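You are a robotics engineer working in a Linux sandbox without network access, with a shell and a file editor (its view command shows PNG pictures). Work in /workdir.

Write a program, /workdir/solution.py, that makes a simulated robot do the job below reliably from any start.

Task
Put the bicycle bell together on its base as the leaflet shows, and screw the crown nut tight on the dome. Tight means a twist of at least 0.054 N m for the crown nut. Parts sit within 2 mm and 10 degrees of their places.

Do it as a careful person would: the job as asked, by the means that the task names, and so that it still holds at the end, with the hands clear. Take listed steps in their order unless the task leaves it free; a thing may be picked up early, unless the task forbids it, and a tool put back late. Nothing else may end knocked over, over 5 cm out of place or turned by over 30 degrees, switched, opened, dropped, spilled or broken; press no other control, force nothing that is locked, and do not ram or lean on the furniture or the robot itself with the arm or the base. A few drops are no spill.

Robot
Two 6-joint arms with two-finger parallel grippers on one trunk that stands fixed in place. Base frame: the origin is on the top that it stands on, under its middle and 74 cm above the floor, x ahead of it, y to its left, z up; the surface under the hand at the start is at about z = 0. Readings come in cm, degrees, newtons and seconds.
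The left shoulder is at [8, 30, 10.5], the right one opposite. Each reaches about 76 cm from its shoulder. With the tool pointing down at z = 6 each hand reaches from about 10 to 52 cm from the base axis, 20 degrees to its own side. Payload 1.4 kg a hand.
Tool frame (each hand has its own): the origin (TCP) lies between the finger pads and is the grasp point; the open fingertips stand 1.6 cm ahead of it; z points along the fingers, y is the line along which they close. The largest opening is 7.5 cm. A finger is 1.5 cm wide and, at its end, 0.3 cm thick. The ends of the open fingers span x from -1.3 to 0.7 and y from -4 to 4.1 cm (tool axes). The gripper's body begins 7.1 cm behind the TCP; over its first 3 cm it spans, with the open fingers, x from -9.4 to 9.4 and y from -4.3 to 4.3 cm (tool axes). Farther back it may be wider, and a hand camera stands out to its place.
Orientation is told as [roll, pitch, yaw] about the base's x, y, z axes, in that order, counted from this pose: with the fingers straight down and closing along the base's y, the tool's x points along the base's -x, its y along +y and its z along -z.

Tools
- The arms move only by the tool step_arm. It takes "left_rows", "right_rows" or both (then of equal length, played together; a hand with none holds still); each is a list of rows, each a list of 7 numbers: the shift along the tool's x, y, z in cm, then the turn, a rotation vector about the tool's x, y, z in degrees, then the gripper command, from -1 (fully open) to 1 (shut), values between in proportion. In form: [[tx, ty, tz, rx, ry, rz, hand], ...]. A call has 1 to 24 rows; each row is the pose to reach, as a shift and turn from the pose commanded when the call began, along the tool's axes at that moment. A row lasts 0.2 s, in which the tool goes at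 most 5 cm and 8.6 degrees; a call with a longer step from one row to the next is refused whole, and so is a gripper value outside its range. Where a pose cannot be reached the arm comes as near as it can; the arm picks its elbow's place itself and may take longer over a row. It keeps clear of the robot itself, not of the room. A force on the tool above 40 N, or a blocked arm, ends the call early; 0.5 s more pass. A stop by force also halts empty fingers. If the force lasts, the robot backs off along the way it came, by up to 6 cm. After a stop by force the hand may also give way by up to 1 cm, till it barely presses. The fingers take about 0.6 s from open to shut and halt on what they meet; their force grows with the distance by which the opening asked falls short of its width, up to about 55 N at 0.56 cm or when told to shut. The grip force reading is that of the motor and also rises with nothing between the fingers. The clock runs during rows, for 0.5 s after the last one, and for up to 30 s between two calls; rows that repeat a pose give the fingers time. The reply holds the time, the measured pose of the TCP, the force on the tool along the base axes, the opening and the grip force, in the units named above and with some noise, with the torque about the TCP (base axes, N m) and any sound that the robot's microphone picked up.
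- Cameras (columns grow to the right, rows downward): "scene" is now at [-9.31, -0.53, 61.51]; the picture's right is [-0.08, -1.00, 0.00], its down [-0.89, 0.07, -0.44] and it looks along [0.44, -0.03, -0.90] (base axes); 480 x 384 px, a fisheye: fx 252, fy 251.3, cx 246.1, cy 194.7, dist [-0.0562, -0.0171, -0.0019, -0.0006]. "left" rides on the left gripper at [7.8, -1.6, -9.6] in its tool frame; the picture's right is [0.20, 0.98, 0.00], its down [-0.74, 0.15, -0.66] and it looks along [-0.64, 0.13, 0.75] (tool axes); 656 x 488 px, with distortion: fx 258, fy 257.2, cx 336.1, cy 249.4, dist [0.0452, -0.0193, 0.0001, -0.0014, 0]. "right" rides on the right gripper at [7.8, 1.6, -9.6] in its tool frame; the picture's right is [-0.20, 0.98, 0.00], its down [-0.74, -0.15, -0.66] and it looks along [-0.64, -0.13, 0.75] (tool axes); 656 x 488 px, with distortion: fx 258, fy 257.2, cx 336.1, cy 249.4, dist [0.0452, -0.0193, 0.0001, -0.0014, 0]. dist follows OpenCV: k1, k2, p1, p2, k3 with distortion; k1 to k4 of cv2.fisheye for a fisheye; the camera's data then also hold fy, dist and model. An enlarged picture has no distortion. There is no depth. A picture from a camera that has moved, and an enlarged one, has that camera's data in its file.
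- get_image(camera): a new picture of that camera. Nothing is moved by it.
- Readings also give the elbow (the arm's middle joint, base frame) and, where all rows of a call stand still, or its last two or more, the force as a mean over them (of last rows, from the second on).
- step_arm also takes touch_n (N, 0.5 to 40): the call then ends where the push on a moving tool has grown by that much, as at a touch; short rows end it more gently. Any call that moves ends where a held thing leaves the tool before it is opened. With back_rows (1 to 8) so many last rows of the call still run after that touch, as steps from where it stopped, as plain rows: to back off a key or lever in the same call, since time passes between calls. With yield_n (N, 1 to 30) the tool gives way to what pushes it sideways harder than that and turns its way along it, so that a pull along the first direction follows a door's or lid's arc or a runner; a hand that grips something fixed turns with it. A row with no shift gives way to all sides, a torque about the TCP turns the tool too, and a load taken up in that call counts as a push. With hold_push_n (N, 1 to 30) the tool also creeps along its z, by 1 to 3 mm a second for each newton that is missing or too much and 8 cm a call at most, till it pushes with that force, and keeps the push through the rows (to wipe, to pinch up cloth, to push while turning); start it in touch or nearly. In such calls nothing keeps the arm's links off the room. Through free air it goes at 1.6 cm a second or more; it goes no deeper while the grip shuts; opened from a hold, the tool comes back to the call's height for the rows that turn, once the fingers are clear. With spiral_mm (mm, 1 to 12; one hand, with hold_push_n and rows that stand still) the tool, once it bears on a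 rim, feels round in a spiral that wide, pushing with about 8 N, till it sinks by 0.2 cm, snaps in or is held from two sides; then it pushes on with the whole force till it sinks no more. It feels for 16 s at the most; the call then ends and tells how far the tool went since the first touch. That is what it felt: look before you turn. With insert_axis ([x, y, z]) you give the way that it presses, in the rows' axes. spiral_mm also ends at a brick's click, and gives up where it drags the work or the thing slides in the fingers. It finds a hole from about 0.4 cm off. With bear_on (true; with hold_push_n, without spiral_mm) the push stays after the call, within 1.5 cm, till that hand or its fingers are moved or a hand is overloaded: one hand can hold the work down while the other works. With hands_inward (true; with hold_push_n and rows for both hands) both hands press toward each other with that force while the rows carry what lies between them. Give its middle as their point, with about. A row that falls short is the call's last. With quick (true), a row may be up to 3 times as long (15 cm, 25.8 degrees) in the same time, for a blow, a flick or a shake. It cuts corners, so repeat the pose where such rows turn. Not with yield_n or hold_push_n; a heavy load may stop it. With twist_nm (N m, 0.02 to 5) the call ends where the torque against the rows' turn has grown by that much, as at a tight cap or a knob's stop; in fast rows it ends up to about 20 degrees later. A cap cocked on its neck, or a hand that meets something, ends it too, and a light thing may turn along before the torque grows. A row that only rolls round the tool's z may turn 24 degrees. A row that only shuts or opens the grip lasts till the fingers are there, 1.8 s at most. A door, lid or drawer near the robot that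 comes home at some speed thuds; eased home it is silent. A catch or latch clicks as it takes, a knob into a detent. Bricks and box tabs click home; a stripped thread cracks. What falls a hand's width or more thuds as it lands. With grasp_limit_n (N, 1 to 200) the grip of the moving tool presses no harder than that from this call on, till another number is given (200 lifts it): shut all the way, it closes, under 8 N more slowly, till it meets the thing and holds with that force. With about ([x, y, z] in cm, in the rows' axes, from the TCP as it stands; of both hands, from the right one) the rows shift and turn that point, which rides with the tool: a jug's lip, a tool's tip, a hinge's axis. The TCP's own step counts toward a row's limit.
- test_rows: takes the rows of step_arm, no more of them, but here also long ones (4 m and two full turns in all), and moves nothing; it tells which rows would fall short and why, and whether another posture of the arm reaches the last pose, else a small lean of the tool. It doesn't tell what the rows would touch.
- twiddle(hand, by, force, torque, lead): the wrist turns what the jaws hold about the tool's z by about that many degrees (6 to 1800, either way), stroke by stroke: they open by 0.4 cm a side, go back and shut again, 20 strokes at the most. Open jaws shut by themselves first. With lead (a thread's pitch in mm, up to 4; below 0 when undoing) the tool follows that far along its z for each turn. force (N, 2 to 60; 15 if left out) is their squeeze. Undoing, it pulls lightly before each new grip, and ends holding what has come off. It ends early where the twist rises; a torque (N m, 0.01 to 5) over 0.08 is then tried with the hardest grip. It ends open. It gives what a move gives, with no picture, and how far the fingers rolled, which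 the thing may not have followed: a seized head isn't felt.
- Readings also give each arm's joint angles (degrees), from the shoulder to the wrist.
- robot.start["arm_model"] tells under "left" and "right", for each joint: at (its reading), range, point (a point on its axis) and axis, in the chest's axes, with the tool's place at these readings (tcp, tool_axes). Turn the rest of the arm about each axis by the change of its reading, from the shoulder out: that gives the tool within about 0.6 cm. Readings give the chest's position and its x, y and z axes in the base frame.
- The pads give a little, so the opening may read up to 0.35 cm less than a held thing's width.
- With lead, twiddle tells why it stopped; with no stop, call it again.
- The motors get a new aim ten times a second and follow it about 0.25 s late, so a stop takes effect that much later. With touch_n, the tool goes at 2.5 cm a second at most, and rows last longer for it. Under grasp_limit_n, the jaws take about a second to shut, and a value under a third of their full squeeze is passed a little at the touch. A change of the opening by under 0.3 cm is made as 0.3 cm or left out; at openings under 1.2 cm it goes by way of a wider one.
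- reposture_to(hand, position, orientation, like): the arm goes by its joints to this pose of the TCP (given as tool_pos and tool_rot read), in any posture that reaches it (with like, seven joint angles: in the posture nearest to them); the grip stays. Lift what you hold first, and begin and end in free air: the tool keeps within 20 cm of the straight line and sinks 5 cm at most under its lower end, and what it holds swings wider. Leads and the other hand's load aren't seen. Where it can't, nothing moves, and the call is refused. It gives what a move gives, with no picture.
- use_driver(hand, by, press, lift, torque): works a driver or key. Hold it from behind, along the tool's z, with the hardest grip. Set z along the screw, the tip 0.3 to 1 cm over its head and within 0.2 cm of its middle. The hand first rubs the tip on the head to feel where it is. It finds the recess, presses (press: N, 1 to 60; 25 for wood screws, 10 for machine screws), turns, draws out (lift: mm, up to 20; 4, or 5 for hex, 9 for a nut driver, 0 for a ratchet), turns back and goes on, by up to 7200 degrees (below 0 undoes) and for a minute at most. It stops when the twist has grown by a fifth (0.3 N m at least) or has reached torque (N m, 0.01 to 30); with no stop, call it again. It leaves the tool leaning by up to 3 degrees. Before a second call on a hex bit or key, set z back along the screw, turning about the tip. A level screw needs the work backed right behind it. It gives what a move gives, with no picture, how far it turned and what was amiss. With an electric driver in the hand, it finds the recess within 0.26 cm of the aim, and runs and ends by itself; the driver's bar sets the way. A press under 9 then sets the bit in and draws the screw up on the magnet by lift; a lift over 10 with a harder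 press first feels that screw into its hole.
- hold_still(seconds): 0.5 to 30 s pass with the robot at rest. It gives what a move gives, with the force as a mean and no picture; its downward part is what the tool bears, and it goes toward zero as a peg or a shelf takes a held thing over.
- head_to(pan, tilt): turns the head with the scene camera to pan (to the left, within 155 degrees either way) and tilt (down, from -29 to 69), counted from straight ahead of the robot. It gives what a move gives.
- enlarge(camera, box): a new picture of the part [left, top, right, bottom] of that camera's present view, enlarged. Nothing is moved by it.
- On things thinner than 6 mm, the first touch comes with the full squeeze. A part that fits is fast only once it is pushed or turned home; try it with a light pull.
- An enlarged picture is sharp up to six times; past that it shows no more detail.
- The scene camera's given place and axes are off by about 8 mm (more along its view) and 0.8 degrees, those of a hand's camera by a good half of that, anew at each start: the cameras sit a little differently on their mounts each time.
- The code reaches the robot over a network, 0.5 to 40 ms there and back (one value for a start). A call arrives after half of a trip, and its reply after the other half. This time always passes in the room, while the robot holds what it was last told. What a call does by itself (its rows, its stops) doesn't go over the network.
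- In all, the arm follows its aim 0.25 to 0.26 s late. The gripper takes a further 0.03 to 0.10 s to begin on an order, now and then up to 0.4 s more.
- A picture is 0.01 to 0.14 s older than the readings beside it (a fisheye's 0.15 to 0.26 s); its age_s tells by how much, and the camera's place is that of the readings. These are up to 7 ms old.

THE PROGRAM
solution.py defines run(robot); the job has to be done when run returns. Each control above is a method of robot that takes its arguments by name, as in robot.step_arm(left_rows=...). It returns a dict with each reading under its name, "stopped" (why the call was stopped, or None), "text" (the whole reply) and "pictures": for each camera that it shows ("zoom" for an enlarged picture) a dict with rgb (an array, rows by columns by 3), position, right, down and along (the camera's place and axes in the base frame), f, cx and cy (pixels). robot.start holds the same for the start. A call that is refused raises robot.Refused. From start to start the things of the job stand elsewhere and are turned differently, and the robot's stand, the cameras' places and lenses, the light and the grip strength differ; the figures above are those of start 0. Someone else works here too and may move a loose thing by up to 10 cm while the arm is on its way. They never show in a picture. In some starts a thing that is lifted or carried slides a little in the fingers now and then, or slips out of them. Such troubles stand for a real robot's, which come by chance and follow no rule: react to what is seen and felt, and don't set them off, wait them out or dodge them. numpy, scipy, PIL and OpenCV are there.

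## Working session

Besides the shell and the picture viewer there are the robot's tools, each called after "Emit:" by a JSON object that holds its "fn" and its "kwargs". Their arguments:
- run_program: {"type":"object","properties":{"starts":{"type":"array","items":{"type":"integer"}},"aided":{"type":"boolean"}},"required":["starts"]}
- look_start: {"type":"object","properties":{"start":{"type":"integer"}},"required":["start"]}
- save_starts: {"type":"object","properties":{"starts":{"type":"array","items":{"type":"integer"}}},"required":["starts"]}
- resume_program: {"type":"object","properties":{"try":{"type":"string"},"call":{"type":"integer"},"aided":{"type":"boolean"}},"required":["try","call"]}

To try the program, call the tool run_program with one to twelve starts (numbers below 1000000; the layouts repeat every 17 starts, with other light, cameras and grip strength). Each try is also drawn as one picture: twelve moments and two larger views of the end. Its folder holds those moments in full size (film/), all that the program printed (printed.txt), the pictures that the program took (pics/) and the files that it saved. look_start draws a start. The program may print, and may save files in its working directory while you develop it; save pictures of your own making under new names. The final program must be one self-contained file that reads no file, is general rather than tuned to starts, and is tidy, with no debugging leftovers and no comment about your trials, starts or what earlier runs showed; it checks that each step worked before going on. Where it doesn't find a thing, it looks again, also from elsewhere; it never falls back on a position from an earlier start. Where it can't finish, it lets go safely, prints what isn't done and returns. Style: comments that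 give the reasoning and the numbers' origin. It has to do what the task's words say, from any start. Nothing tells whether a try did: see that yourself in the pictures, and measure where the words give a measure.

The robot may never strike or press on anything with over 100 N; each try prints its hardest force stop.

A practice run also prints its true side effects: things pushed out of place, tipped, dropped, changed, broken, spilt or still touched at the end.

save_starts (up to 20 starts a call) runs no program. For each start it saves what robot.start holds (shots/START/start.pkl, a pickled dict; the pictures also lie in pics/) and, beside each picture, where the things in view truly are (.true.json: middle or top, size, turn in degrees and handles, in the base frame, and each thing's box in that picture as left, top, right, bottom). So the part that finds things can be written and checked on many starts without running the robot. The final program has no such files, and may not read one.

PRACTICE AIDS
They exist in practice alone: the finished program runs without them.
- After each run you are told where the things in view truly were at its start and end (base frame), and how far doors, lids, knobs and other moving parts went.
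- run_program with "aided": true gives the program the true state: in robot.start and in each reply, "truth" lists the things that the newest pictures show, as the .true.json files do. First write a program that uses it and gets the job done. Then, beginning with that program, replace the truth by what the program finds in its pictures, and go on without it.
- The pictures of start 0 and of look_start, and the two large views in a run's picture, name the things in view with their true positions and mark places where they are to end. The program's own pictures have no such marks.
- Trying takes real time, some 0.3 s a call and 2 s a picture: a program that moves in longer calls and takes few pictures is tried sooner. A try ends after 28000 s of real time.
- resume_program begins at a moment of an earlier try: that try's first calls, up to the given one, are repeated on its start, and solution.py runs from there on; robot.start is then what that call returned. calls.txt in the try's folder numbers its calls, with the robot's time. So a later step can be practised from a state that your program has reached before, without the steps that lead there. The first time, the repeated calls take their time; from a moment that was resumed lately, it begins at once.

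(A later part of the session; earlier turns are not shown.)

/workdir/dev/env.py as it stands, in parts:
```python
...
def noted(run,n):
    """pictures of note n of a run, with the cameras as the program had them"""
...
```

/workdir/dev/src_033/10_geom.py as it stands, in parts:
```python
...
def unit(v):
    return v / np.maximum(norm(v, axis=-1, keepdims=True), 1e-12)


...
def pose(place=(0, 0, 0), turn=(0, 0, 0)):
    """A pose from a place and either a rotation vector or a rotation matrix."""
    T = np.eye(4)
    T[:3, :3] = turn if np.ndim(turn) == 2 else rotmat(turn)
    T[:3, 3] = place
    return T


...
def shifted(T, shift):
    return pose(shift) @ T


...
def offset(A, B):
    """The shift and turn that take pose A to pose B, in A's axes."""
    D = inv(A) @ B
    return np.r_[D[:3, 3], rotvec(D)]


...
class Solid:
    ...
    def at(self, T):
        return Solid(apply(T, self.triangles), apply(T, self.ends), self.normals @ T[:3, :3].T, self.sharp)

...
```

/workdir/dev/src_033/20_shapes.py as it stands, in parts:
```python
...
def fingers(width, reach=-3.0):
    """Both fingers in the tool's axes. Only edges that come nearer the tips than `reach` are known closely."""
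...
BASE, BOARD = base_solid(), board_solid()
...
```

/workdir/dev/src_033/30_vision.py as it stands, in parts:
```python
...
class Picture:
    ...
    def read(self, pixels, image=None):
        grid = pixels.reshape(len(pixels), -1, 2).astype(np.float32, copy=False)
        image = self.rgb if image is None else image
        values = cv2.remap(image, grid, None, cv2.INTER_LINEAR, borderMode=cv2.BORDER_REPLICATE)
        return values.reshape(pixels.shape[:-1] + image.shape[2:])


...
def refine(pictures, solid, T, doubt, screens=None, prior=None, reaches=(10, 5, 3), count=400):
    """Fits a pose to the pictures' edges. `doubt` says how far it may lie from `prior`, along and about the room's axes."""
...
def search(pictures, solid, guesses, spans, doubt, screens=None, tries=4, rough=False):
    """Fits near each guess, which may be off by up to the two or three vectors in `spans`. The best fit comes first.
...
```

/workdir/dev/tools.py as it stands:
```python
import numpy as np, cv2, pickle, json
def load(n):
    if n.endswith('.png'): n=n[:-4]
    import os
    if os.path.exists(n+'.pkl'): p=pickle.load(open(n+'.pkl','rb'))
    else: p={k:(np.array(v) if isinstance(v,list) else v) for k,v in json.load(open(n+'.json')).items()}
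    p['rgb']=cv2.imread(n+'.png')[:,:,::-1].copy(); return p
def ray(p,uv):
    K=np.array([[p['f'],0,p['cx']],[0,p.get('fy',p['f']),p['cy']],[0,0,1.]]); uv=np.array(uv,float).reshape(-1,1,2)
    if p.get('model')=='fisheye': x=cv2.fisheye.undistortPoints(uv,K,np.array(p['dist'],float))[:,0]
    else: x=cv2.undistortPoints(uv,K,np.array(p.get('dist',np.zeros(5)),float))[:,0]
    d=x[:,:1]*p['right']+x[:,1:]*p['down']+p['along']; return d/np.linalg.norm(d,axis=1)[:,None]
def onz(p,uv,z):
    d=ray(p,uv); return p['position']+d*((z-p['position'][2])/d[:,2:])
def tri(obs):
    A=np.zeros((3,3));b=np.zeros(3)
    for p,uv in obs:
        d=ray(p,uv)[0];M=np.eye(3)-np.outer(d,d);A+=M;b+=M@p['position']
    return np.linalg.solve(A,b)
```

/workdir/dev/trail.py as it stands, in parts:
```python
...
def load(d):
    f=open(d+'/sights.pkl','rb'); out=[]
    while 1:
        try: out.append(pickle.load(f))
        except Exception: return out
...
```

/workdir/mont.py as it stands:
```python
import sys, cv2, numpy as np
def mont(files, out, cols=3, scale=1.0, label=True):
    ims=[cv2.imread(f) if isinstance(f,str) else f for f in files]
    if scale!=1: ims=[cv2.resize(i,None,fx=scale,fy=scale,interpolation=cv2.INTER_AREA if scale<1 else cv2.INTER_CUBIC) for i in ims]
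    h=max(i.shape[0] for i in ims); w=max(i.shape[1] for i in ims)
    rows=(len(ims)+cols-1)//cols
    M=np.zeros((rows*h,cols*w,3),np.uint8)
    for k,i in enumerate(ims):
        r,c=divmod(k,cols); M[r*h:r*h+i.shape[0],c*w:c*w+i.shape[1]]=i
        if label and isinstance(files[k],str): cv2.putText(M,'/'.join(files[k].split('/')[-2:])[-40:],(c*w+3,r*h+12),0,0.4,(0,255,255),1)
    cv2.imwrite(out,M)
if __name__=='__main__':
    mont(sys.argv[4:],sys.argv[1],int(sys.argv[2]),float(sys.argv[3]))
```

```bash
cd /workdir; r=runs/033_start242; python3 mont.py v.png 3 0.9 $r/n020_0.jpg $r/n021_0.jpg $r/n022_0.jpg $r/n023_0.jpg $r/n024_0.jpg $r/n025_0.jpg; cat src/30_vision.py; cat dev/env.py
```

```text
# ----------------------------------------------------------------------------------------------
# Pictures, and fitting solids to the edges in them.
# ----------------------------------------------------------------------------------------------

def camera_pose(data):
    axes = np.stack([data["right"], data["down"], data["along"]], 1)
    return pose(data["position"], Rotation.from_matrix(axes).as_matrix())


def box_around(lens, camera, point, span):
    """The box in a camera's own, distorted view that covers `span` cm to each side of the point, or None."""
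    seen = apply(inv(camera), point)
    if seen[2] < 0.3 * norm(seen):
        return None
    K = np.array([[lens["f"], 0, lens["cx"]], [0, lens.get("fy", lens["f"]), lens["cy"]], [0, 0, 1.0]])
    project = cv2.fisheye.projectPoints if lens.get("model") == "fisheye" else cv2.projectPoints
    middle = project(seen[None, None], np.zeros(3), np.zeros(3), K, np.array(lens["dist"], float))[0].ravel()
    size = np.array(lens["rgb"].shape[1::-1])
    if (middle < 10).any() or (middle > size - 10).any():
        return None
    # Pictures are sharp up to six times, so a smaller box would show nothing more.
    half = np.clip(span * lens["f"] / seen[2] * size / size[1], size / 12, size / 2)
    middle = np.clip(middle, half, size - half)
    return [int(v) for v in np.r_[middle - half, middle + half]]


class Picture:
    """An enlarged picture, which has no distortion; `camera` is the best guess of its camera's pose."""

    def __init__(self, data, camera, cast=(0.0, 0.0)):
        self.rgb = np.asarray(data["rgb"], np.float32)
        self.height, self.width = self.rgb.shape[:2]
        self.f = np.array([data["f"], data.get("fy", data["f"])], float)
        self.centre = np.array([data["cx"], data["cy"]], float)
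        self.camera, self.cast = camera, cast
        self.maps, self.rim = {}, None

    def pixels(self, points):
        return self.project(apply(inv(self.camera), points))

    def ground(self, pixels, height):
        """Where the pixels' rays meet the level plane at that height."""
        rays = self.rays(pixels) @ self.camera[:3, :3].T
        return self.camera[:3, 3] + rays * (height - self.camera[2, 3]) / np.minimum(rays[..., 2:], -1e-3)

    def project(self, points):
        return points[..., :2] / np.maximum(points[..., 2:], 1e-3) * self.f + self.centre

    def rays(self, pixels):
        flat = (np.asarray(pixels, float) - self.centre) / self.f
        return np.concatenate([flat, np.ones_like(flat[..., :1])], -1)

    def inside(self, pixels, margin=0):
        return ((pixels >= margin) & (pixels <= np.array([self.width, self.height]) - 1 - margin)).all(-1)

    def read(self, pixels, image=None):
        grid = pixels.reshape(len(pixels), -1, 2).astype(np.float32, copy=False)
        image = self.rgb if image is None else image
        values = cv2.remap(image, grid, None, cv2.INTER_LINEAR, borderMode=cv2.BORDER_REPLICATE)
        return values.reshape(pixels.shape[:-1] + image.shape[2:])


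def enlarged(robot, name, lens, camera, cast, point, span):
    """A new, enlarged picture around the point, or None if that is out of the camera's view."""
    box = box_around(lens, camera, point, span)
    return box and Picture(robot.enlarge(camera=name, box=box)["pictures"]["zoom"], camera, cast)


def hidden(points, triangles, slack=0.03):
    """Which points lie behind one of the triangles, as seen from the origin."""
    normal = np.cross(triangles[:, 1] - triangles[:, 0], triangles[:, 2] - triangles[:, 0])
    reach = (normal * triangles[:, 0]).sum(1)
    facing = (reach < -1e-9) & (triangles[:, :, 2].min(1) > 0.1)
    triangles, normal, reach = triangles[facing], normal[facing], reach[facing]
    corners = (triangles[..., :2] / triangles[..., 2:]).astype(np.float32)
    flat = (points[:, :2] / points[:, 2:]).astype(np.float32)
    low, high = corners.min(1), corners.max(1)
    u, v = flat[:, :1], flat[:, 1:]
    i, j = np.nonzero((u >= low[:, 0]) & (u <= high[:, 0]) & (v >= low[:, 1]) & (v <= high[:, 1]))
    a = corners[j] - flat[i, None]
    b = np.roll(a, -1, 1)
    within = (a[..., 0] * b[..., 1] - a[..., 1] * b[..., 0] <= 0).all(1)
    i, j = i[within], j[within]
    behind = ((points[i] * normal[j]).sum(1) - reach[j]) / norm(normal[j], axis=1) < -slack / 3
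    behind &= (1 - reach[j] / np.minimum((points[i] * normal[j]).sum(1), -1e-12)) * points[i, 2] > slack
    result = np.zeros(len(points), bool)
    result[i[behind]] = True
    return result


def in_sight(camera, points, screens):
    """Which points, given in the room's axes, the screens leave open to a camera with that pose."""
    return ~hidden(apply(inv(camera), points), apply(inv(camera), screens.triangles))


def visible_edges(picture, solid, T, screens=None, count=400):
    """About `count` points on the edges that show: their edge, share along it, place, and normal in the picture."""
    view = inv(picture.camera)
    T = view @ T
    ends = apply(T, solid.ends)
    facing = np.einsum("ekj,ej->ek", solid.normals @ T[:3, :3].T, ends.mean(1)) < 0
    shows = np.where(solid.sharp, facing.any(1), facing[:, 0] != facing[:, 1]) & (ends[:, :, 2].min(1) > 1)
    pixels = picture.project(ends)
    shows &= (pixels.max(1) > 0).all(1) & (pixels.min(1) < (picture.width, picture.height)).all(1)
    edges = np.nonzero(shows)[0]
    run = pixels[edges, 1] - pixels[edges, 0]
    length = norm(run, axis=1)
    total = np.cumsum(np.minimum(length, 2 * picture.width))
    if not len(edges) or total[-1] < 8:
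        return np.zeros(0, int), np.zeros(0), np.zeros((0, 3)), np.zeros((0, 2))
    step = max(2.0, total[-1] / (1.5 * count))
    marks = np.arange(step / 2, total[-1], step)
    k = np.searchsorted(total, marks)
    share = 1 - (total[k] - marks) / np.diff(total, prepend=0)[k]
    edges = edges[k]
    points = solid.ends[edges, 0] * (1 - share[:, None]) + solid.ends[edges, 1] * share[:, None]
    seen = apply(T, points)
    triangles = apply(T, solid.triangles)
    if screens is not None:
        triangles = np.concatenate([triangles, apply(view, screens.triangles)])
    good = picture.inside(picture.project(seen), 3) & ~hidden(seen, triangles)
    across = unit(run[k][:, ::-1] * (1, -1))
    if picture.rim is not None:
        good &= np.abs((picture.read(picture.project(seen), picture.rim)[..., :2] * across).sum(1)) < 0.97
    return edges[good], share[good], points[good], across[good]


def edge_candidates(picture, pixels, across, reach, blur):
    """For each pixel, the three clearest edges within `reach` along its normal: distances and weights."""
    pad = int(3 * blur + 2)
    steps = np.arange(-reach - pad, reach + pad + 1.0)
    along = across[:, ::-1] * (1, -1)
    grid = (pixels[:, None, None] + steps[None, :, None, None] * across[:, None, None]
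            + np.arange(-2.0, 2.1)[None, None, :, None] * along[:, None, None] * min(blur, 1.0))
    profile = picture.read(grid).mean(2)
    k = np.arange(-pad + 1, pad)
    bell = np.exp(-0.5 * (k / blur) ** 2)
    slope = cv2.filter2D(profile, -1, (k * bell / np.abs(k * bell).sum() * 2)[None].astype(np.float32))
    shade = cv2.filter2D(profile, -1, (bell / bell.sum())[None].astype(np.float32)).mean(2) + 25.0
    power = norm(slope, axis=2)
    left, middle, right = power[:, pad - 1:-pad - 1], power[:, pad:-pad], power[:, pad + 1:-pad + 1]
    contrast = np.where((middle > left) & (middle >= right), middle / shade[:, pad:-pad], 0)
    place = steps[pad:-pad] + 0.5 * (left - right) / np.minimum(left - 2 * middle + right, -1e-6)
    best = np.argsort(-contrast, 1)[:, :3]
    contrast, place = np.take_along_axis(contrast, best, 1), np.take_along_axis(place, best, 1)
    # Grain makes steps of up to about 4 % of the brightness; an edge of 25 % is as sure as any.
    weight = np.clip((contrast - 0.04) / 0.21, 0, 1) * np.minimum(1, 2.5 * contrast / np.maximum(contrast[:, :1], 1e-6))
    return np.where(weight > 0, place, 1e3), weight


def match(distance, weight, moved, width):
    """Takes the likeliest candidate of each edge point; gives its distance and a weight that drops outliers."""
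    gap = distance - moved[:, None]
    merit = weight / (1 + (gap / width) ** 2) ** 2
    best = merit.argmax(1)[:, None]
    return np.take_along_axis(gap, best, 1)[:, 0], np.take_along_axis(merit, best, 1)[:, 0]


def pixel_rates(picture, T, points, across):
    """How far each edge point moves along its normal per cm of shift and degree of turn in the solid's axes."""
    T = inv(picture.camera) @ T
    seen = apply(T, points)
    pull = across * picture.f / seen[:, 2:]
    pull = np.c_[pull, -(pull * seen[:, :2]).sum(1) / seen[:, 2]] @ T[:3, :3]
    return np.c_[pull, np.radians(np.cross(points, pull))]


class Fit:
    """A fitted pose, the share of the solid's visible edges that the picture bears out, and their number."""

    def __init__(self, T, support=0.0, count=0, covariance=None):
        self.T, self.support, self.count, self.covariance, self.score = T, support, count, covariance, 0.0
        self.pictures = None

    @property
    def merit(self):
        """The support, less for few edges: those of a solid that is mostly hidden are easily borne out by chance."""
        return self.support * self.count / (self.count + 30.0)

    def unless(self, other):
        """This fit, unless the other one, which had more freedom, is clearly better."""
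        return other if other.merit > self.merit + 0.045 else self


def refine(pictures, solid, T, doubt, screens=None, prior=None, reaches=(10, 5, 3), count=400):
    """Fits a pose to the pictures' edges. `doubt` says how far it may lie from `prior`, along and about the room's axes."""
    prior = T if prior is None else prior
    axes = np.kron(np.eye(2), prior[:3, :3])
    stiffness = axes.T @ np.diag(np.asarray(doubt, float) ** -2.0) @ axes
    for reach in reaches:
        views = []
        for picture in pictures:
            _, _, points, across = visible_edges(picture, solid, T, screens, count)
            if len(points) >= 12:
                pixels = picture.pixels(apply(T, points))
                found = edge_candidates(picture, pixels, across, reach, 1.0 if reach < 6 else 1.5)
                views.append((picture, points, across, pixels, *found))
        if not views:
            return Fit(T)
        for width in np.geomspace(reach * 0.6, max(reach * 0.25, 1.0), 6):
            H, pull, borne = stiffness.copy(), stiffness @ offset(T, prior), []
            for picture, points, across, pixels, distance, weight in views:
                moved = ((picture.pixels(apply(T, points)) - pixels) * across).sum(1)
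                gap, merit = match(distance, weight, moved, width)
                J = pixel_rates(picture, T, points, across)
                # Neighbouring edge points err alike, so all of them count as some 60 measurements of 0.5 px.
                W = merit * min(1.0, 60.0 / len(points)) / 0.5 ** 2
                H, pull = H + (J.T * W) @ J, pull + (J.T * W) @ gap
                borne.append(match(distance, np.sqrt(weight), moved, 2.0)[1])
            step = np.linalg.solve(H, pull)
            T = T @ pose(step[:3], step[3:])
    borne = np.concatenate(borne)
    return Fit(T, borne.mean(), len(borne), inv(H))


def edge_maps(picture, shrink):
    """For eight directions, how clearly an edge with that normal passes each pixel of the shrunken picture."""
    if shrink not in picture.maps:
        small = cv2.resize(picture.rgb, None, fx=1 / shrink, fy=1 / shrink, interpolation=cv2.INTER_AREA)
        tones = np.log(cv2.GaussianBlur(small, (0, 0), 0.7) + 25.0)
        du, dv = (cv2.Sobel(tones, -1, *d, scale=0.25) for d in ((1, 0), (0, 1)))
        power = (du * du + dv * dv).sum(2) + 1e-9
        clear = np.clip((np.sqrt(power) - 0.04) / 0.2, 0, 1)
        maps = []
        for angle in np.arange(8) * np.pi / 8:
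            share = ((du * np.cos(angle) + dv * np.sin(angle)) ** 2).sum(2) / power
            response = (clear * share ** 4).astype(np.float32)
            # Less the surroundings' mean, so that a patch full of edges doesn't match everything.
            maps.append(cv2.GaussianBlur(response, (0, 0), 0.8) - 0.7 * cv2.blur(response, (13, 13)))
        picture.maps[shrink] = maps
    return picture.maps[shrink]


def sweep(picture, solid, T, shifts, screens, shrink):
    """How well the solid's edges, moved by each of the shifts, meet the picture's; and how many edge points show."""
    _, _, points, across = visible_edges(picture, solid, T, screens, 200)
    if len(points) < 12:
        return np.zeros(shifts.shape[:-1], np.float32), 0
    # The shifts are many, so they are kept in single precision and worked on in place.
    middle = apply(inv(picture.camera) @ T, solid.middle())
    seen = shifts @ np.float32(picture.camera[:3, :3])
    seen += np.float32(middle)
    moves = seen[..., :2] / np.maximum(seen[..., 2:], 1e-3)
    moves -= np.float32(middle[:2] / middle[2])
    moves *= np.float32(picture.f / shrink)
    r = int(min(np.abs(moves).max(), picture.width / shrink)) + 2
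    maps = [np.pad(m, r + 1) for m in edge_maps(picture, shrink)]
    cells = np.round((picture.pixels(apply(T, points)) + 0.5) / shrink - 0.5).astype(int) + 1
    bins = np.round(np.arctan2(across[:, 1], across[:, 0]) * 8 / np.pi).astype(int) % 8
    score = sum(maps[k][v:v + 2 * r + 1, u:u + 2 * r + 1] for (u, v), k in zip(cells, bins)) / len(points)
    return picture.read(moves + r, score), len(points)


def search(pictures, solid, guesses, spans, doubt, screens=None, tries=4, rough=False):
    """Fits near each guess, which may be off by up to the two or three vectors in `spans`. The best fit comes first.

    Rough guesses, 10 degrees apart, are compared with coarser pictures, and only unlike ones are followed up.
    """
    middle, starts = apply(guesses[0], solid.middle()), []
    scales = np.array([picture.f[0] / max(norm(middle - picture.camera[:3, 3]), 1.0) for picture in pictures])
    shrinks = np.clip(scales * solid.size() / (40 if rough else 70), 1, 8 if rough else 4).astype(int)
    # The shifts lie a pixel apart, as far as half a million of them allow.
    steps = np.minimum(2 * (norm(spans, axis=1) / (shrinks / scales).min()).astype(int) + 3, int(5e5 ** (1 / len(spans))))
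    marks = np.ix_(*(np.linspace(-1, 1, count, dtype=np.float32) for count in steps))
    shifts = sum(mark[..., None] * span for mark, span in zip(marks, np.float32(spans)))
    nearness = 1 - 0.1 * sum(mark ** 2 for mark in marks)
    for T in guesses:
        scores, counts = zip(*(sweep(p, solid, T, shifts, screens, shrink) for p, shrink in zip(pictures, shrinks)))
        score = np.average(scores, 0, np.sqrt(counts, dtype=np.float32) + 1e-6) * nearness
        peaks = np.flatnonzero(score >= maximum_filter(score, 5))
        peaks = peaks[np.argsort(-score.flat[peaks])[:tries]]
        starts += [(score.flat[k], shifted(T, shifts.reshape(-1, 3)[k])) for k in peaks]
    chosen = []
    for _, T in sorted(starts, key=lambda start: -start[0]):
        gaps = (offset(other, T) for other in chosen)
        if not rough or all(norm(gap[3:]) > 25 or norm(gap[:3]) > 0.4 * solid.size() for gap in gaps):
            chosen.append(T)
        if len(chosen) == tries:
            break
    reaches = (2 + 2 * shrinks.max(), *([7] if shrinks.max() > 4 else []), 4, 3)
    return sorted((refine(pictures, solid, T, doubt, screens, reaches=reaches, count=250) for T in chosen),
                  key=lambda fit: -fit.merit)


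def flat(radius):
    """Spans for a search along the ground."""
    return np.eye(3)[:2] * radius
import sys,glob,pickle,json,time,os; sys.path.insert(0,'/workdir')
from mont import mont
for f in sorted(glob.glob('/workdir/src/*.py')): exec(compile(open(f).read(),f,'exec'))
exec(open('/workdir/dev/tools.py').read()); exec(open('/workdir/dev/calib2.py').read())
np.set_printoptions(precision=3,suppress=True,linewidth=170)
def P_(n,camera=None):
    p=load(n)
    if 'dist' in p and p.get('model')!='fisheye':
        K=np.array([[p['f'],0,p['cx']],[0,p['fy'],p['cy']],[0,0,1.]]); p['rgb']=cv2.undistort(p['rgb'],K,np.array(p['dist'],float))
    return Picture(p,camera_pose(p) if camera is None else camera)
class Fake:
    def __init__(s,st): s.start=pickle.load(open(f'/workdir/shots/{st}/start.pkl','rb'))
_small={}
def noted(run,n):
    """pictures of note n of a run, with the cameras as the program had them"""
    cams,name,T,T0=pickle.load(open(f'{run}/n{n:03d}.pkl','rb'))[:4]
    if run not in _small:
        fs=sorted(glob.glob(run+'/pics/*_zoom.png')); _small[run]=(fs,np.array([cv2.resize((cv2.imread(f)/255.)**.7,(40,30),interpolation=cv2.INTER_AREA).ravel() if cv2.imread(f) is not None else 0 for f in fs]))
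    fs,S=_small[run]; out=[]
    for k,c in enumerate(cams):
        im=cv2.resize(cv2.imread(f'{run}/n{n:03d}_{k}.jpg')/255.,(40,30),interpolation=cv2.INTER_AREA).ravel()
        out.append(P_(fs[np.abs(S-im).sum(1).argmin()],c[0]))
    return out,T,T0
SURVEY=sorted(glob.glob('/workdir/runs/019_start*'))
def survey(d):
    out,TR=pickle.load(open(d+'/survey.pkl','rb')); pics=[]
    for n,(kind,data,cam) in enumerate(out):
        data=dict(data,rgb=cv2.imread(f'{d}/s{n:02d}.png')[:,:,::-1]); p=Picture(data,cam); p.kind=kind; p.data=data; pics.append(p)
    st=int(d.split('start')[1])%17
    for c in('scene','left','right'):
        for x in json.load(open(f'/workdir/shots/{st}/pics/000_{c}.true.json'))['things']: TR.setdefault(x['name'],x)
    b=TR['bell base']['centre']; return pics,TR,level(b[0],b[1],7.1)
def true_poses(TR,W):
    def tp(n,z):
        x=TR.get(n); return None if x is None else level(x['centre'][0],x['centre'][1],x['centre'][2]-z,x['yaw'])
    return [W@level(6.5,13.5,-5.4),tp('lever spring',.3),W@level(-1,13.5,-5.6),W@level(-1,8.5,-5.4),tp('rotor arm',.95),W@level(-6.2,-8.5,-5.4),W@level(-6.2,-13.5,-5.4),tp('bell dome',1.07),tp('crown nut',.5)]
```

View /workdir/v.png

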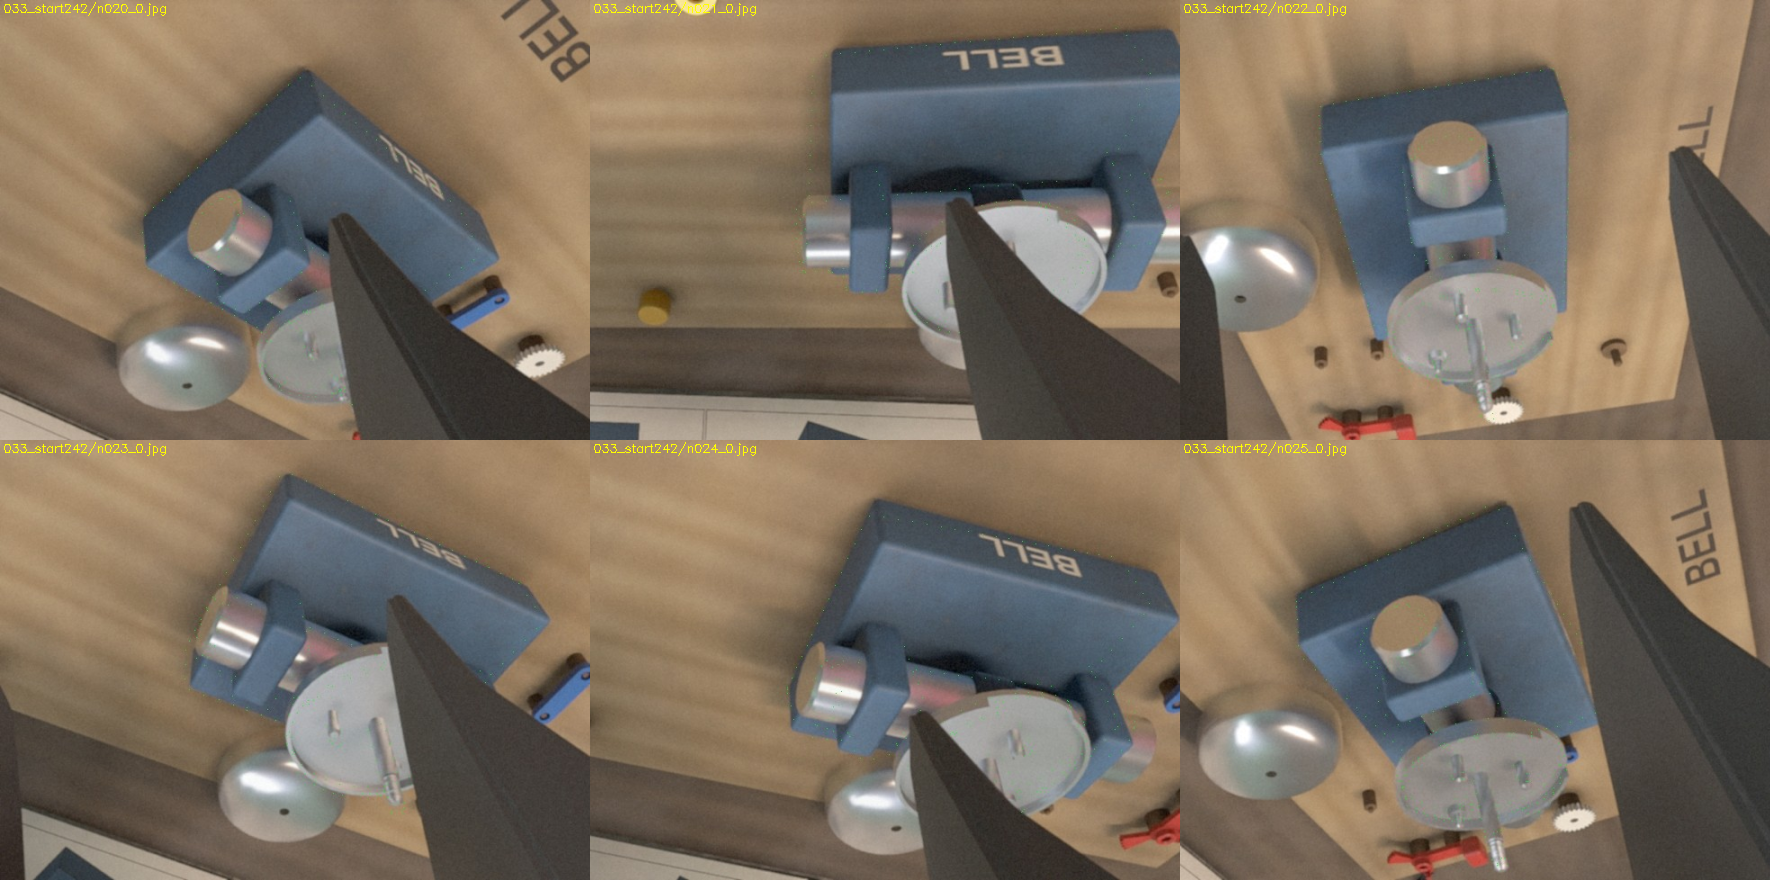

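```bash
cd /workdir; cat > /tmp/t1.py <<'E'
exec(open('/workdir/dev/env.py').read())
run='runs/033_start242'
for n in range(20,26):
    pics,T,T0=noted(run,n); p=pics[0]
    S=[]
    f=open(run+'/sights.pkl','rb')
    while True:
        try: S.append(pickle.load(f))
        except EOFError: break
    s=[x for x in S if x[0]=='right'][n-20]
    screens=fingers(7.5).at(s[2])
    t=time.time()
    ax=p.camera[:3,:3].T
    ray=unit(T0[:3,3]-p.camera[:3,3])
    guesses=[shifted(T0@pose(turn=turn),ray*d) for turn in product((-6,0,6),repeat=3) for d in (-3,-1.5,0,1.5,3)]
    fits=search([p],BASE,guesses,ax[:2]*4.5,(2,2,2,6,6,6),screens,tries=6)
    fit=refine([p],BASE,fits[0].T,(2,2,2,6,6,6),screens,reaches=(5,3))
    print(n,[round(f.support,2) for f in fits],round(fit.support,2),offset(T0,fit.T),time.time()-t)
E
python3 /tmp/t1.py; grep -h "base \(left\|right\)" runs/03[0-3]*/log.txt | head -0; for d in runs/03[0-3]_start*; do for s in left right; do grep -m1 " base $s" $d/log.txt | sed "s|^#[0-9]* t[0-9]* c[0-9]*|$d|"; done; done | awk '{print}' | cut -c6-120 | sort -k5,5n | head -30
```

```text
20 [np.float64(0.74), np.float64(0.49), np.float64(0.45), np.float64(0.43), np.float64(0.33), np.float64(0.32)] 0.73 [ 0.965  2.083  2.606  6.712 -3.789 -4.234] 0.8485605716705322
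21 [np.float64(0.71), np.float64(0.7), np.float64(0.49), np.float64(0.37), np.float64(0.34), np.float64(0.34)] 0.73 [-0.144  2.576  2.045  7.866 -3.989 -4.506] 0.8173904418945312
22 [np.float64(0.61), np.float64(0.57), np.float64(0.43), np.float64(0.41), np.float64(0.36), np.float64(0.29)] 0.66 [ 0.668  1.827  1.609  5.235 -3.579 -4.698] 0.8301010131835938
23 [np.float64(0.75), np.float64(0.73), np.float64(0.42), np.float64(0.4), np.float64(0.35), np.float64(0.32)] 0.74 [-0.1    2.218  1.269  6.195 -4.055 -4.725] 0.8371782302856445
24 [np.float64(0.77), np.float64(0.77), np.float64(0.36), np.float64(0.33), np.float64(0.33), np.float64(0.29)] 0.75 [ 0.379  2.536  2.617  7.6   -4.197 -4.313] 0.815648078918457
25 [np.float64(0.69), np.float64(0.68), np.float64(0.48), np.float64(0.4), np.float64(0.33), np.float64(0.29)] 0.7 [ 1.102  1.508  2.06   5.081 -4.181 -4.709] 0.8576054573059082
030_start208 base right sup 0.20 n 288 [ 3.85  4.41  0.74  0.08  2.11 -5.57]
033_start242 base right sup 0.47 n 271 [ 1.65  2.93  1.77  3.41 -4.4  -5.33]
032_start226 base right sup 0.71 n 344 [ 0.45  0.59  0.19 -0.38 -2.32  1.02]
030_start214 base right sup 0.72 n 333 [-0.7   0.52  0.24 -0.07 -1.01  4.2 ]
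033_start254 base right sup 0.72 n 317 [ 0.07  0.98  0.94  3.22  0.56 -2.53]
032_start230 base right sup 0.74 n 330 [ 0.07  1.59  1.14  4.18 -1.19 -0.5 ]
032_start231 base right sup 0.74 n 344 [-0.45  1.04  0.36  0.4  -1.43  5.12]
030_start206 base right sup 0.75 n 357 [-0.36 -0.43 -1.25 -2.6   3.22  2.77]
032_start224 base right sup 0.75 n 335 [ 0.9   1.36  0.75  1.34 -2.85 -1.03]
033_start241 base right sup 0.75 n 352 [ 0.86  0.81  0.91  1.81 -2.84 -2.26]
033_start248 base right sup 0.75 n 335 [-0.6   0.55  0.25  0.07 -1.15  4.1 ]
030_start207 base left sup 0.76 n 334 [-0.05 -1.39  1.11 -2.91 -0.96  0.12]
030_start207 base right sup 0.76 n 337 [ 0.93  1.12  0.82  1.56 -2.76 -1.49]
030_start216 base right sup 0.76 n 351 [-0.32  0.01  0.18  1.09  0.9  -1.26]
030_start220 base right sup 0.76 n 335 [ 0.15  0.65  1.01  3.13  0.56 -3.35]
033_start243 base right sup 0.76 n 359 [ 0.51  0.16  0.27 -0.03 -2.5   0.3 ]
033_start251 base right sup 0.76 n 346 [ 0.09  0.35  0.33 -0.18 -1.62  1.64]
033_start253 base right sup 0.76 n 378 [ 0.28 -0.17  0.06  0.95  1.1  -1.2 ]
030_start211 base left sup 0.77 n 343 [-0.33  0.13 -0.6   0.49  1.75 -1.13]
030_start212 base right sup 0.77 n 363 [-0.52 -0.15 -0.18 -0.76  0.1   2.19]
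032_start229 base right sup 0.77 n 337 [-0.4   0.17 -0.14 -0.68  0.04  3.02]
032_start233 base right sup 0.77 n 358 [ 0.09  0.3   0.02  1.25  0.77 -0.79]
032_start234 base left sup 0.77 n 336 [ 0.15 -1.06  0.9  -2.67 -0.61  1.3 ]
032_start235 base right sup 0.77 n 357 [-0.19 -0.84 -0.77  0.35  4.75 -3.44]
033_start239 base left sup 0.77 n 353 [-0.29 -1.43  0.97 -2.24 -2.07 -1.1 ]
033_start249 base right sup 0.77 n 337 [-0.25 -0.26 -0.52 -0.58  1.78  0.98]
030_start204 base right sup 0.78 n 352 [ 0.17  0.19  0.13  1.23  0.14 -1.7 ]
030_start205 base left sup 0.78 n 337 [-0.23 -1.42  1.11 -1.98 -1.93 -0.99]
030_start209 base right sup 0.78 n 338 [ 0.51  0.24  0.28 -0.   -2.55  0.26]
032_start228 base right sup 0.78 n 359 [-0.53 -0.43 -0.35  0.16  2.97  0.72]grep: runs/031_start212/log.txt: No such file or directory
grep: runs/031_start212/log.txt: No such file or directory
```

```bash
cd /workdir; sed -n '/^#280/,/^#374/p' runs/033_start241/log.txt | grep -v "orient\| base " | cut -c1-190
```

```text
#280 t652 c156 inspect first striker ring 1.48 t0 sup 0.81 n 364 [-0.02 -0.1   0.17  0.01  0.    0.36]
#281 t652 c164 rival crown nut 0.88 t180 sup 0.64 n 375 [  -0.1     0.48   -0.49 -179.99    1.41   -0.  ]
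PLAN first striker ring left m3.60 sl0.0 pl1.40 as0.00 [ 21.89 -10.3    1.73] t0 [ -0.  -5. -90.] [ -0.  -5. -89.] [ 0.02  0.   -0.04]
#283 t680 c166 part first striker ring sup 0.75 n 365 [-0.07  0.04  0.08 -0.   -0.03  0.06]
   slide [ 0.01 -0.06 -0.1 ]
#285 t682 c166 part first striker ring sup 0.84 n 362 [-0.02 -0.    0.01 -0.02 -0.01  0.32]
   slide [ 0.01 -0.07 -0.1 ]
   miss [ 0.04  0.   -0.89] False 0.0
#287 t686 c166 part first striker ring sup 0.86 n 362 [-0.02 -0.01  0.03 -0.02 -0.    0.22]
   slide [ 0.01 -0.08 -0.09]
   miss [-0.01  0.    0.05] False 0.0
grasped 1.21 1.3 [-0.01 -0.02  0.07  0.04 -0.25 -0.17]
stand by right 4.555414126254307 35.19734583740093
#290 t698 c168 watch first striker ring sup 0.82 n 500 [-0.04  0.06 -0.03 -0.08  0.64  0.  ]
#291 t698 c170 watch first striker ring sup 0.82 n 504 [-0.01 -0.01  0.02 -0.15  0.64 -0.  ]
   at [-0.03  0.21 -2.54] 0.7034133134861563 in hand [-0.01 -0.01  0.02 -0.14  0.58 -0.03] lag [-0.07 -0.21 -0.03] [ 0.4 -0.1  0.6] 1.21
best seat 0.03 0.15 [0. 0. 0.] 0.703413313488329
#294 t706 c170 watch first striker ring sup 0.80 n 425 [ 0.03 -0.03  0.01 -0.42  0.07 -0.  ]
   at [ 0.04  0.05 -0.83] 0.42804587926526905 in hand [ 0.   -0.   -0.   -0.48 -0.04  0.06] lag [-0.02 -0.22 -0.02] [-1.6  0.7 -1. ] 1.21
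#297 t712 c171 watch first striker ring sup 0.80 n 419 [-0.05  0.05 -0.01  0.53  0.03 -0.  ]
   at [-0.06 -0.02 -0.75] 0.42071348788309865 in hand [-0.    0.    0.    0.52  0.05 -0.03] lag [-0.01 -0.14 -0.14] [-1.   0.7 -0.6] 1.21
#300 t718 c171 watch first striker ring sup 0.80 n 418 [ 0.07 -0.05 -0.04 -0.3   0.06 -0.  ]
   at [ 0.02  0.03 -0.72] 0.29449620386635644 in hand [ 0.01 -0.   -0.01 -0.29 -0.04  0.03] lag [ 0.09 -0.15 -0.12] [ 0.3 -0.2  0.2] 1.21
#303 t720 c172 watch first striker ring sup 0.81 n 407 [-0.05  0.06 -0.    0.32 -0.94  0.  ]
   at [ 0.07 -0.05 -0.28] 0.7220591300442127 in hand [ 0.01  0.    0.    0.26 -0.94  0.02] lag [-0.04 -0.16 -0.15] [ 0.  -0.3  0.1] 1.21
best seat 0.03 0.15 [ 0.  0. -0.] 0.7220591300511268
#306 t721 c172 watch first striker ring sup 0.81 n 397 [ 0.04 -0.06  0.   -0.06 -0.09 -0.  ]
   at [ 0.02  0.03 -0.26] 0.9105113883965122 in hand [ 0.   -0.   -0.   -0.07 -0.07 -0.  ] lag [ 0.01 -0.15 -0.04] [ 0.2 -0.1  0.5] 1.21
#309 t722 c173 watch first striker ring sup 0.82 n 399 [-0.02  0.02 -0.   -0.05 -0.01 -0.  ]
   at [-0.    0.05 -0.21] 0.933143503394636 in hand [-0.    0.   -0.   -0.06 -0.01 -0.01] lag [-0.02 -0.22  0.02] [-0.5  0.1 -0.2] 1.21
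#312 t726 c174 watch first striker ring sup 0.82 n 443 [-0.1  -0.01 -0.02 -0.06 -2.54 -0.  ]
FINAL first striker ring [-0.1  -0.01 -0.02 -0.06 -2.54 -0.  ] 0.8158947974223351
#313 t726 c174 watch lever spring sup 0.75 n 363 [-0.    0.    0.    0.81  0.16 -0.02]
EARLIER lever spring [-0.03 -0.01  0.02  1.22 -0.07 -0.58] 0.7502038272386262
#314 t726 c175 watch double gear sup 0.77 n 309 [ 0.    0.02 -0.03  0.5   0.69 -0.  ]
EARLIER double gear [0.   0.02 0.01 0.27 0.16 0.  ] 0.7684144092612823
#315 t726 c176 watch keeper link sup 0.92 n 355 [ 0.01 -0.01 -0.    0.01 -0.53 -0.76]
EARLIER keeper link [ 0.02 -0.    0.01  0.06 -0.19  0.66] 0.9210076800862311
#316 t726 c176 watch thumb lever sup 0.84 n 322 [ 0.01  0.   -0.    0.28  0.02 -0.13]
EARLIER thumb lever [ 0.02 -0.02  0.   -0.04 -0.04 -0.35] 0.8379339344285058
#317 t726 c177 watch rotor arm sup 0.82 n 466 [ 0.01  0.    0.01  0.08 -2.49  0.03]
EARLIER rotor arm [ 0.02  0.01  0.06  0.29 -2.47 -0.13] 0.8223462209953838
still second striker ring 1.37
still bell dome 0.27
#319 t738 c178 scan bell dome 0.65 sup 0.58 n 156 [  0.4  -20.81  -6.71   7.82  -3.    17.58]
still crown nut 1.42
#321 t744 c180 inspect second striker ring 1.48 t0 sup 0.81 n 365 [-0.04 -0.06  0.15  0.    0.   11.72]
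#322 t744 c189 rival crown nut 0.94 t180 sup 0.66 n 375 [   0.04    0.53   -0.54 -179.99   -2.15   -0.01]
PLAN second striker ring right m3.63 sl0.0 pl1.17 as0.00 [ 21.95 -15.27   1.72] t0 [  0.  -0. 117.] [ 0.  0. 91.] [ 0.    0.   -0.04]
#324 t762 c190 part second striker ring sup 0.80 n 364 [-0.05  0.03  0.09  0.    0.   -0.44]
   slide [-0.02  0.06 -0.1 ]
#326 t764 c190 part second striker ring sup 0.84 n 365 [-0.01  0.    0.01  0.01  0.01 -0.76]
   slide [-0.01  0.04 -0.07]
   miss [-0.07 -0.09 -0.96] False 0.0
#328 t769 c190 part second striker ring sup 0.83 n 362 [-0.    0.   -0.   -0.01  0.01 -1.59]
   slide [-0.02  0.04 -0.06]
   miss [-0.12 -0.16  0.06] False 0.0
#330 t775 c191 part second striker ring sup 0.82 n 363 [-0.01 -0.01  0.02 -0.    0.01 -2.17]
   slide [-0.01  0.05 -0.06]
   miss [0.03 0.01 0.02] False 0.0
grasped 1.19 1.3 [-0.03  0.09  0.04  0.12  0.03  0.33]
stopped ['time_s: 781.5', "right joints allow a turn about the tool's z of: [160.0, -80.0]", 'stopped in row 6 (right hand): the held thing left the tool; the commanded pose is now the measu
TROUBLE second striker ring the right hand stopped short (stopped in row 6 (right hand): the held thing left the tool; the commanded pose is now the measured one)
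#332 t789 c194 scan second striker ring 1.73 sup 0.82 n 125 [-2.24 -6.46 -6.17  0.12  1.25 15.67]
still bell dome 0.38
#333 t789 c195 scan bell dome 0.56 sup 0.53 n 158 [  0.53 -20.85  -7.    -0.39   1.57   4.4 ]
still crown nut 1.4
lag [ 0.39  0.21 -0.18 -0.01 -0.01 -0.39]
#335 t799 c203 inspect second striker ring 0.92 t5 sup 0.98 n 74 [-0.12  1.54  0.68 -4.67 -0.26  8.05]
#336 t799 c215 rival crown nut 0.26 t15 sup 0.73 n 58 [ -0.13   1.17  -0.06 -14.43  -4.32 -12.34]
stand by right 6.266115282307224 30.418823957975608
#339 t821 c217 watch second striker ring sup 0.86 n 514 [ 0.1   0.14  0.11  2.08  0.64 -0.  ]
PLAN second striker ring right m2.04 sl0.04 pl0.16 as0.00 [28.02  0.02  8.38] t3 [ 0. -7. 83.] [ -0. -10.  91.] [0.02 0.   0.06]
stand by left 4.767770302026705 34.74029644925618
#342 t843 c221 watch second striker ring sup 0.82 n 506 [-0.   -0.    0.   -0.36 -0.01  0.  ]
#345 t845 c221 watch second striker ring sup 0.87 n 464 [-0.    0.   -0.   -0.03  0.12 -0.  ]
   miss [-0.04 -0.02 -0.99] False 0.0
#348 t851 c222 watch second striker ring sup 0.85 n 449 [-0.   -0.    0.   -0.09 -0.04  0.  ]
   miss [-0.03 -0.02  0.02] False 0.0
grasped 1.21 1.3 [-0.02  0.06 -0.06 -0.08 -0.16  0.11]
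stand by left 6.052967254680422 34.66532746526653
#351 t860 c223 watch second striker ring sup 0.86 n 496 [ 0.02  0.02  0.01  0.44 -0.19 -0.  ]
#352 t860 c225 watch second striker ring sup 0.86 n 500 [ 0.01  0.   -0.01  0.51 -0.22 -0.  ]
   at [-0.07  0.02 -2.62] 0.3491671212588723 in hand [ 0.01  0.   -0.01  0.44 -0.21 -0.07] lag [ 0.08 -0.04  0.  ] [-1.3 -1.1 -1.5] 1.21
best seat 0.03 0.15 [ 0.  0. -0.] 0.34916712125925214
#355 t866 c226 watch second striker ring sup 0.84 n 422 [-0.02 -0.02 -0.03  0.1   0.15  0.  ]
   at [-0.01  0.04 -0.76] 0.2321150189139931 in hand [-0.01  0.    0.01  0.05  0.16  0.03] lag [-0.03 -0.01  0.01] [-0.1 -0.1 -0.4] 1.21
#358 t868 c226 watch second striker ring sup 0.87 n 396 [-0.01 -0.03  0.04  0.   -0.02  0.  ]
   at [-0.02  0.02 -0.36] 0.08859905669229083 in hand [-0.   -0.    0.   -0.03 -0.02  0.03] lag [-0.03 -0.02  0.02] [ 0.5  1.1 -1.1] 1.21
best seat 0.03 0.15 [0. 0. 0.] 0.08859905667391037
#361 t870 c227 watch second striker ring sup 0.87 n 379 [ 0.02  0.01 -0.01  0.02 -0.09  0.  ]
   at [-0.02  0.02 -0.23] 0.021439183816941057 in hand [ 0.01  0.   -0.01  0.02 -0.1   0.01] lag [-0.   -0.07  0.12] [-0.4 -0.8  0.4] 1.21
#364 t873 c228 watch second striker ring sup 0.81 n 420 [-0.07  0.03 -0.02  0.04 -2.78  0.  ]
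FINAL second striker ring [-0.07  0.03 -0.02  0.04 -2.78  0.  ] 0.8145543836117716
#365 t873 c229 watch lever spring sup 0.77 n 408 [ 0.   -0.01 -0.   -2.55 -0.03  0.01]
EARLIER lever spring [-0.03 -0.02  0.02 -1.33 -0.08 -0.53] 0.7697484827174262
#366 t873 c229 watch double gear sup 0.77 n 296 [ 0.   -0.    0.   -0.33 -0.08  0.  ]
EARLIER double gear [ 0.01  0.02  0.02 -0.07  0.09  0.  ] 0.7678661269391236
#367 t873 c230 watch keeper link sup 0.92 n 326 [ 0.    0.   -0.    0.26  0.31  0.3 ]
EARLIER keeper link [0.02 0.   0.01 0.32 0.12 0.96] 0.9200173224120021
#368 t873 c230 watch thumb lever sup 0.86 n 285 [-0.    0.   -0.    0.08  0.07  0.18]
EARLIER thumb lever [ 0.02 -0.01 -0.    0.04  0.03 -0.17] 0.8583029154576761
#369 t873 c231 watch rotor arm sup 0.80 n 345 [-0.05  0.01 -0.    0.24  4.98 -1.4 ]
EARLIER rotor arm [-0.02  0.02  0.06  0.56  2.51 -1.51] 0.8042359932672878
#370 t873 c231 watch first striker ring sup 0.45 n 392 [ 0.21  0.14 -0.1   5.47 -3.86 -0.  ]
still bell dome 0.36
#372 t886 c233 scan bell dome 0.57 sup 0.54 n 158 [  0.51 -20.84  -6.96  -0.76   2.06  10.38]
still crown nut 1.4
#374 t891 c238 inspect bell dome 1.19 t0 sup 0.78 n 375 [0.35 0.05 0.05 0.04 0.01 6.36]
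```

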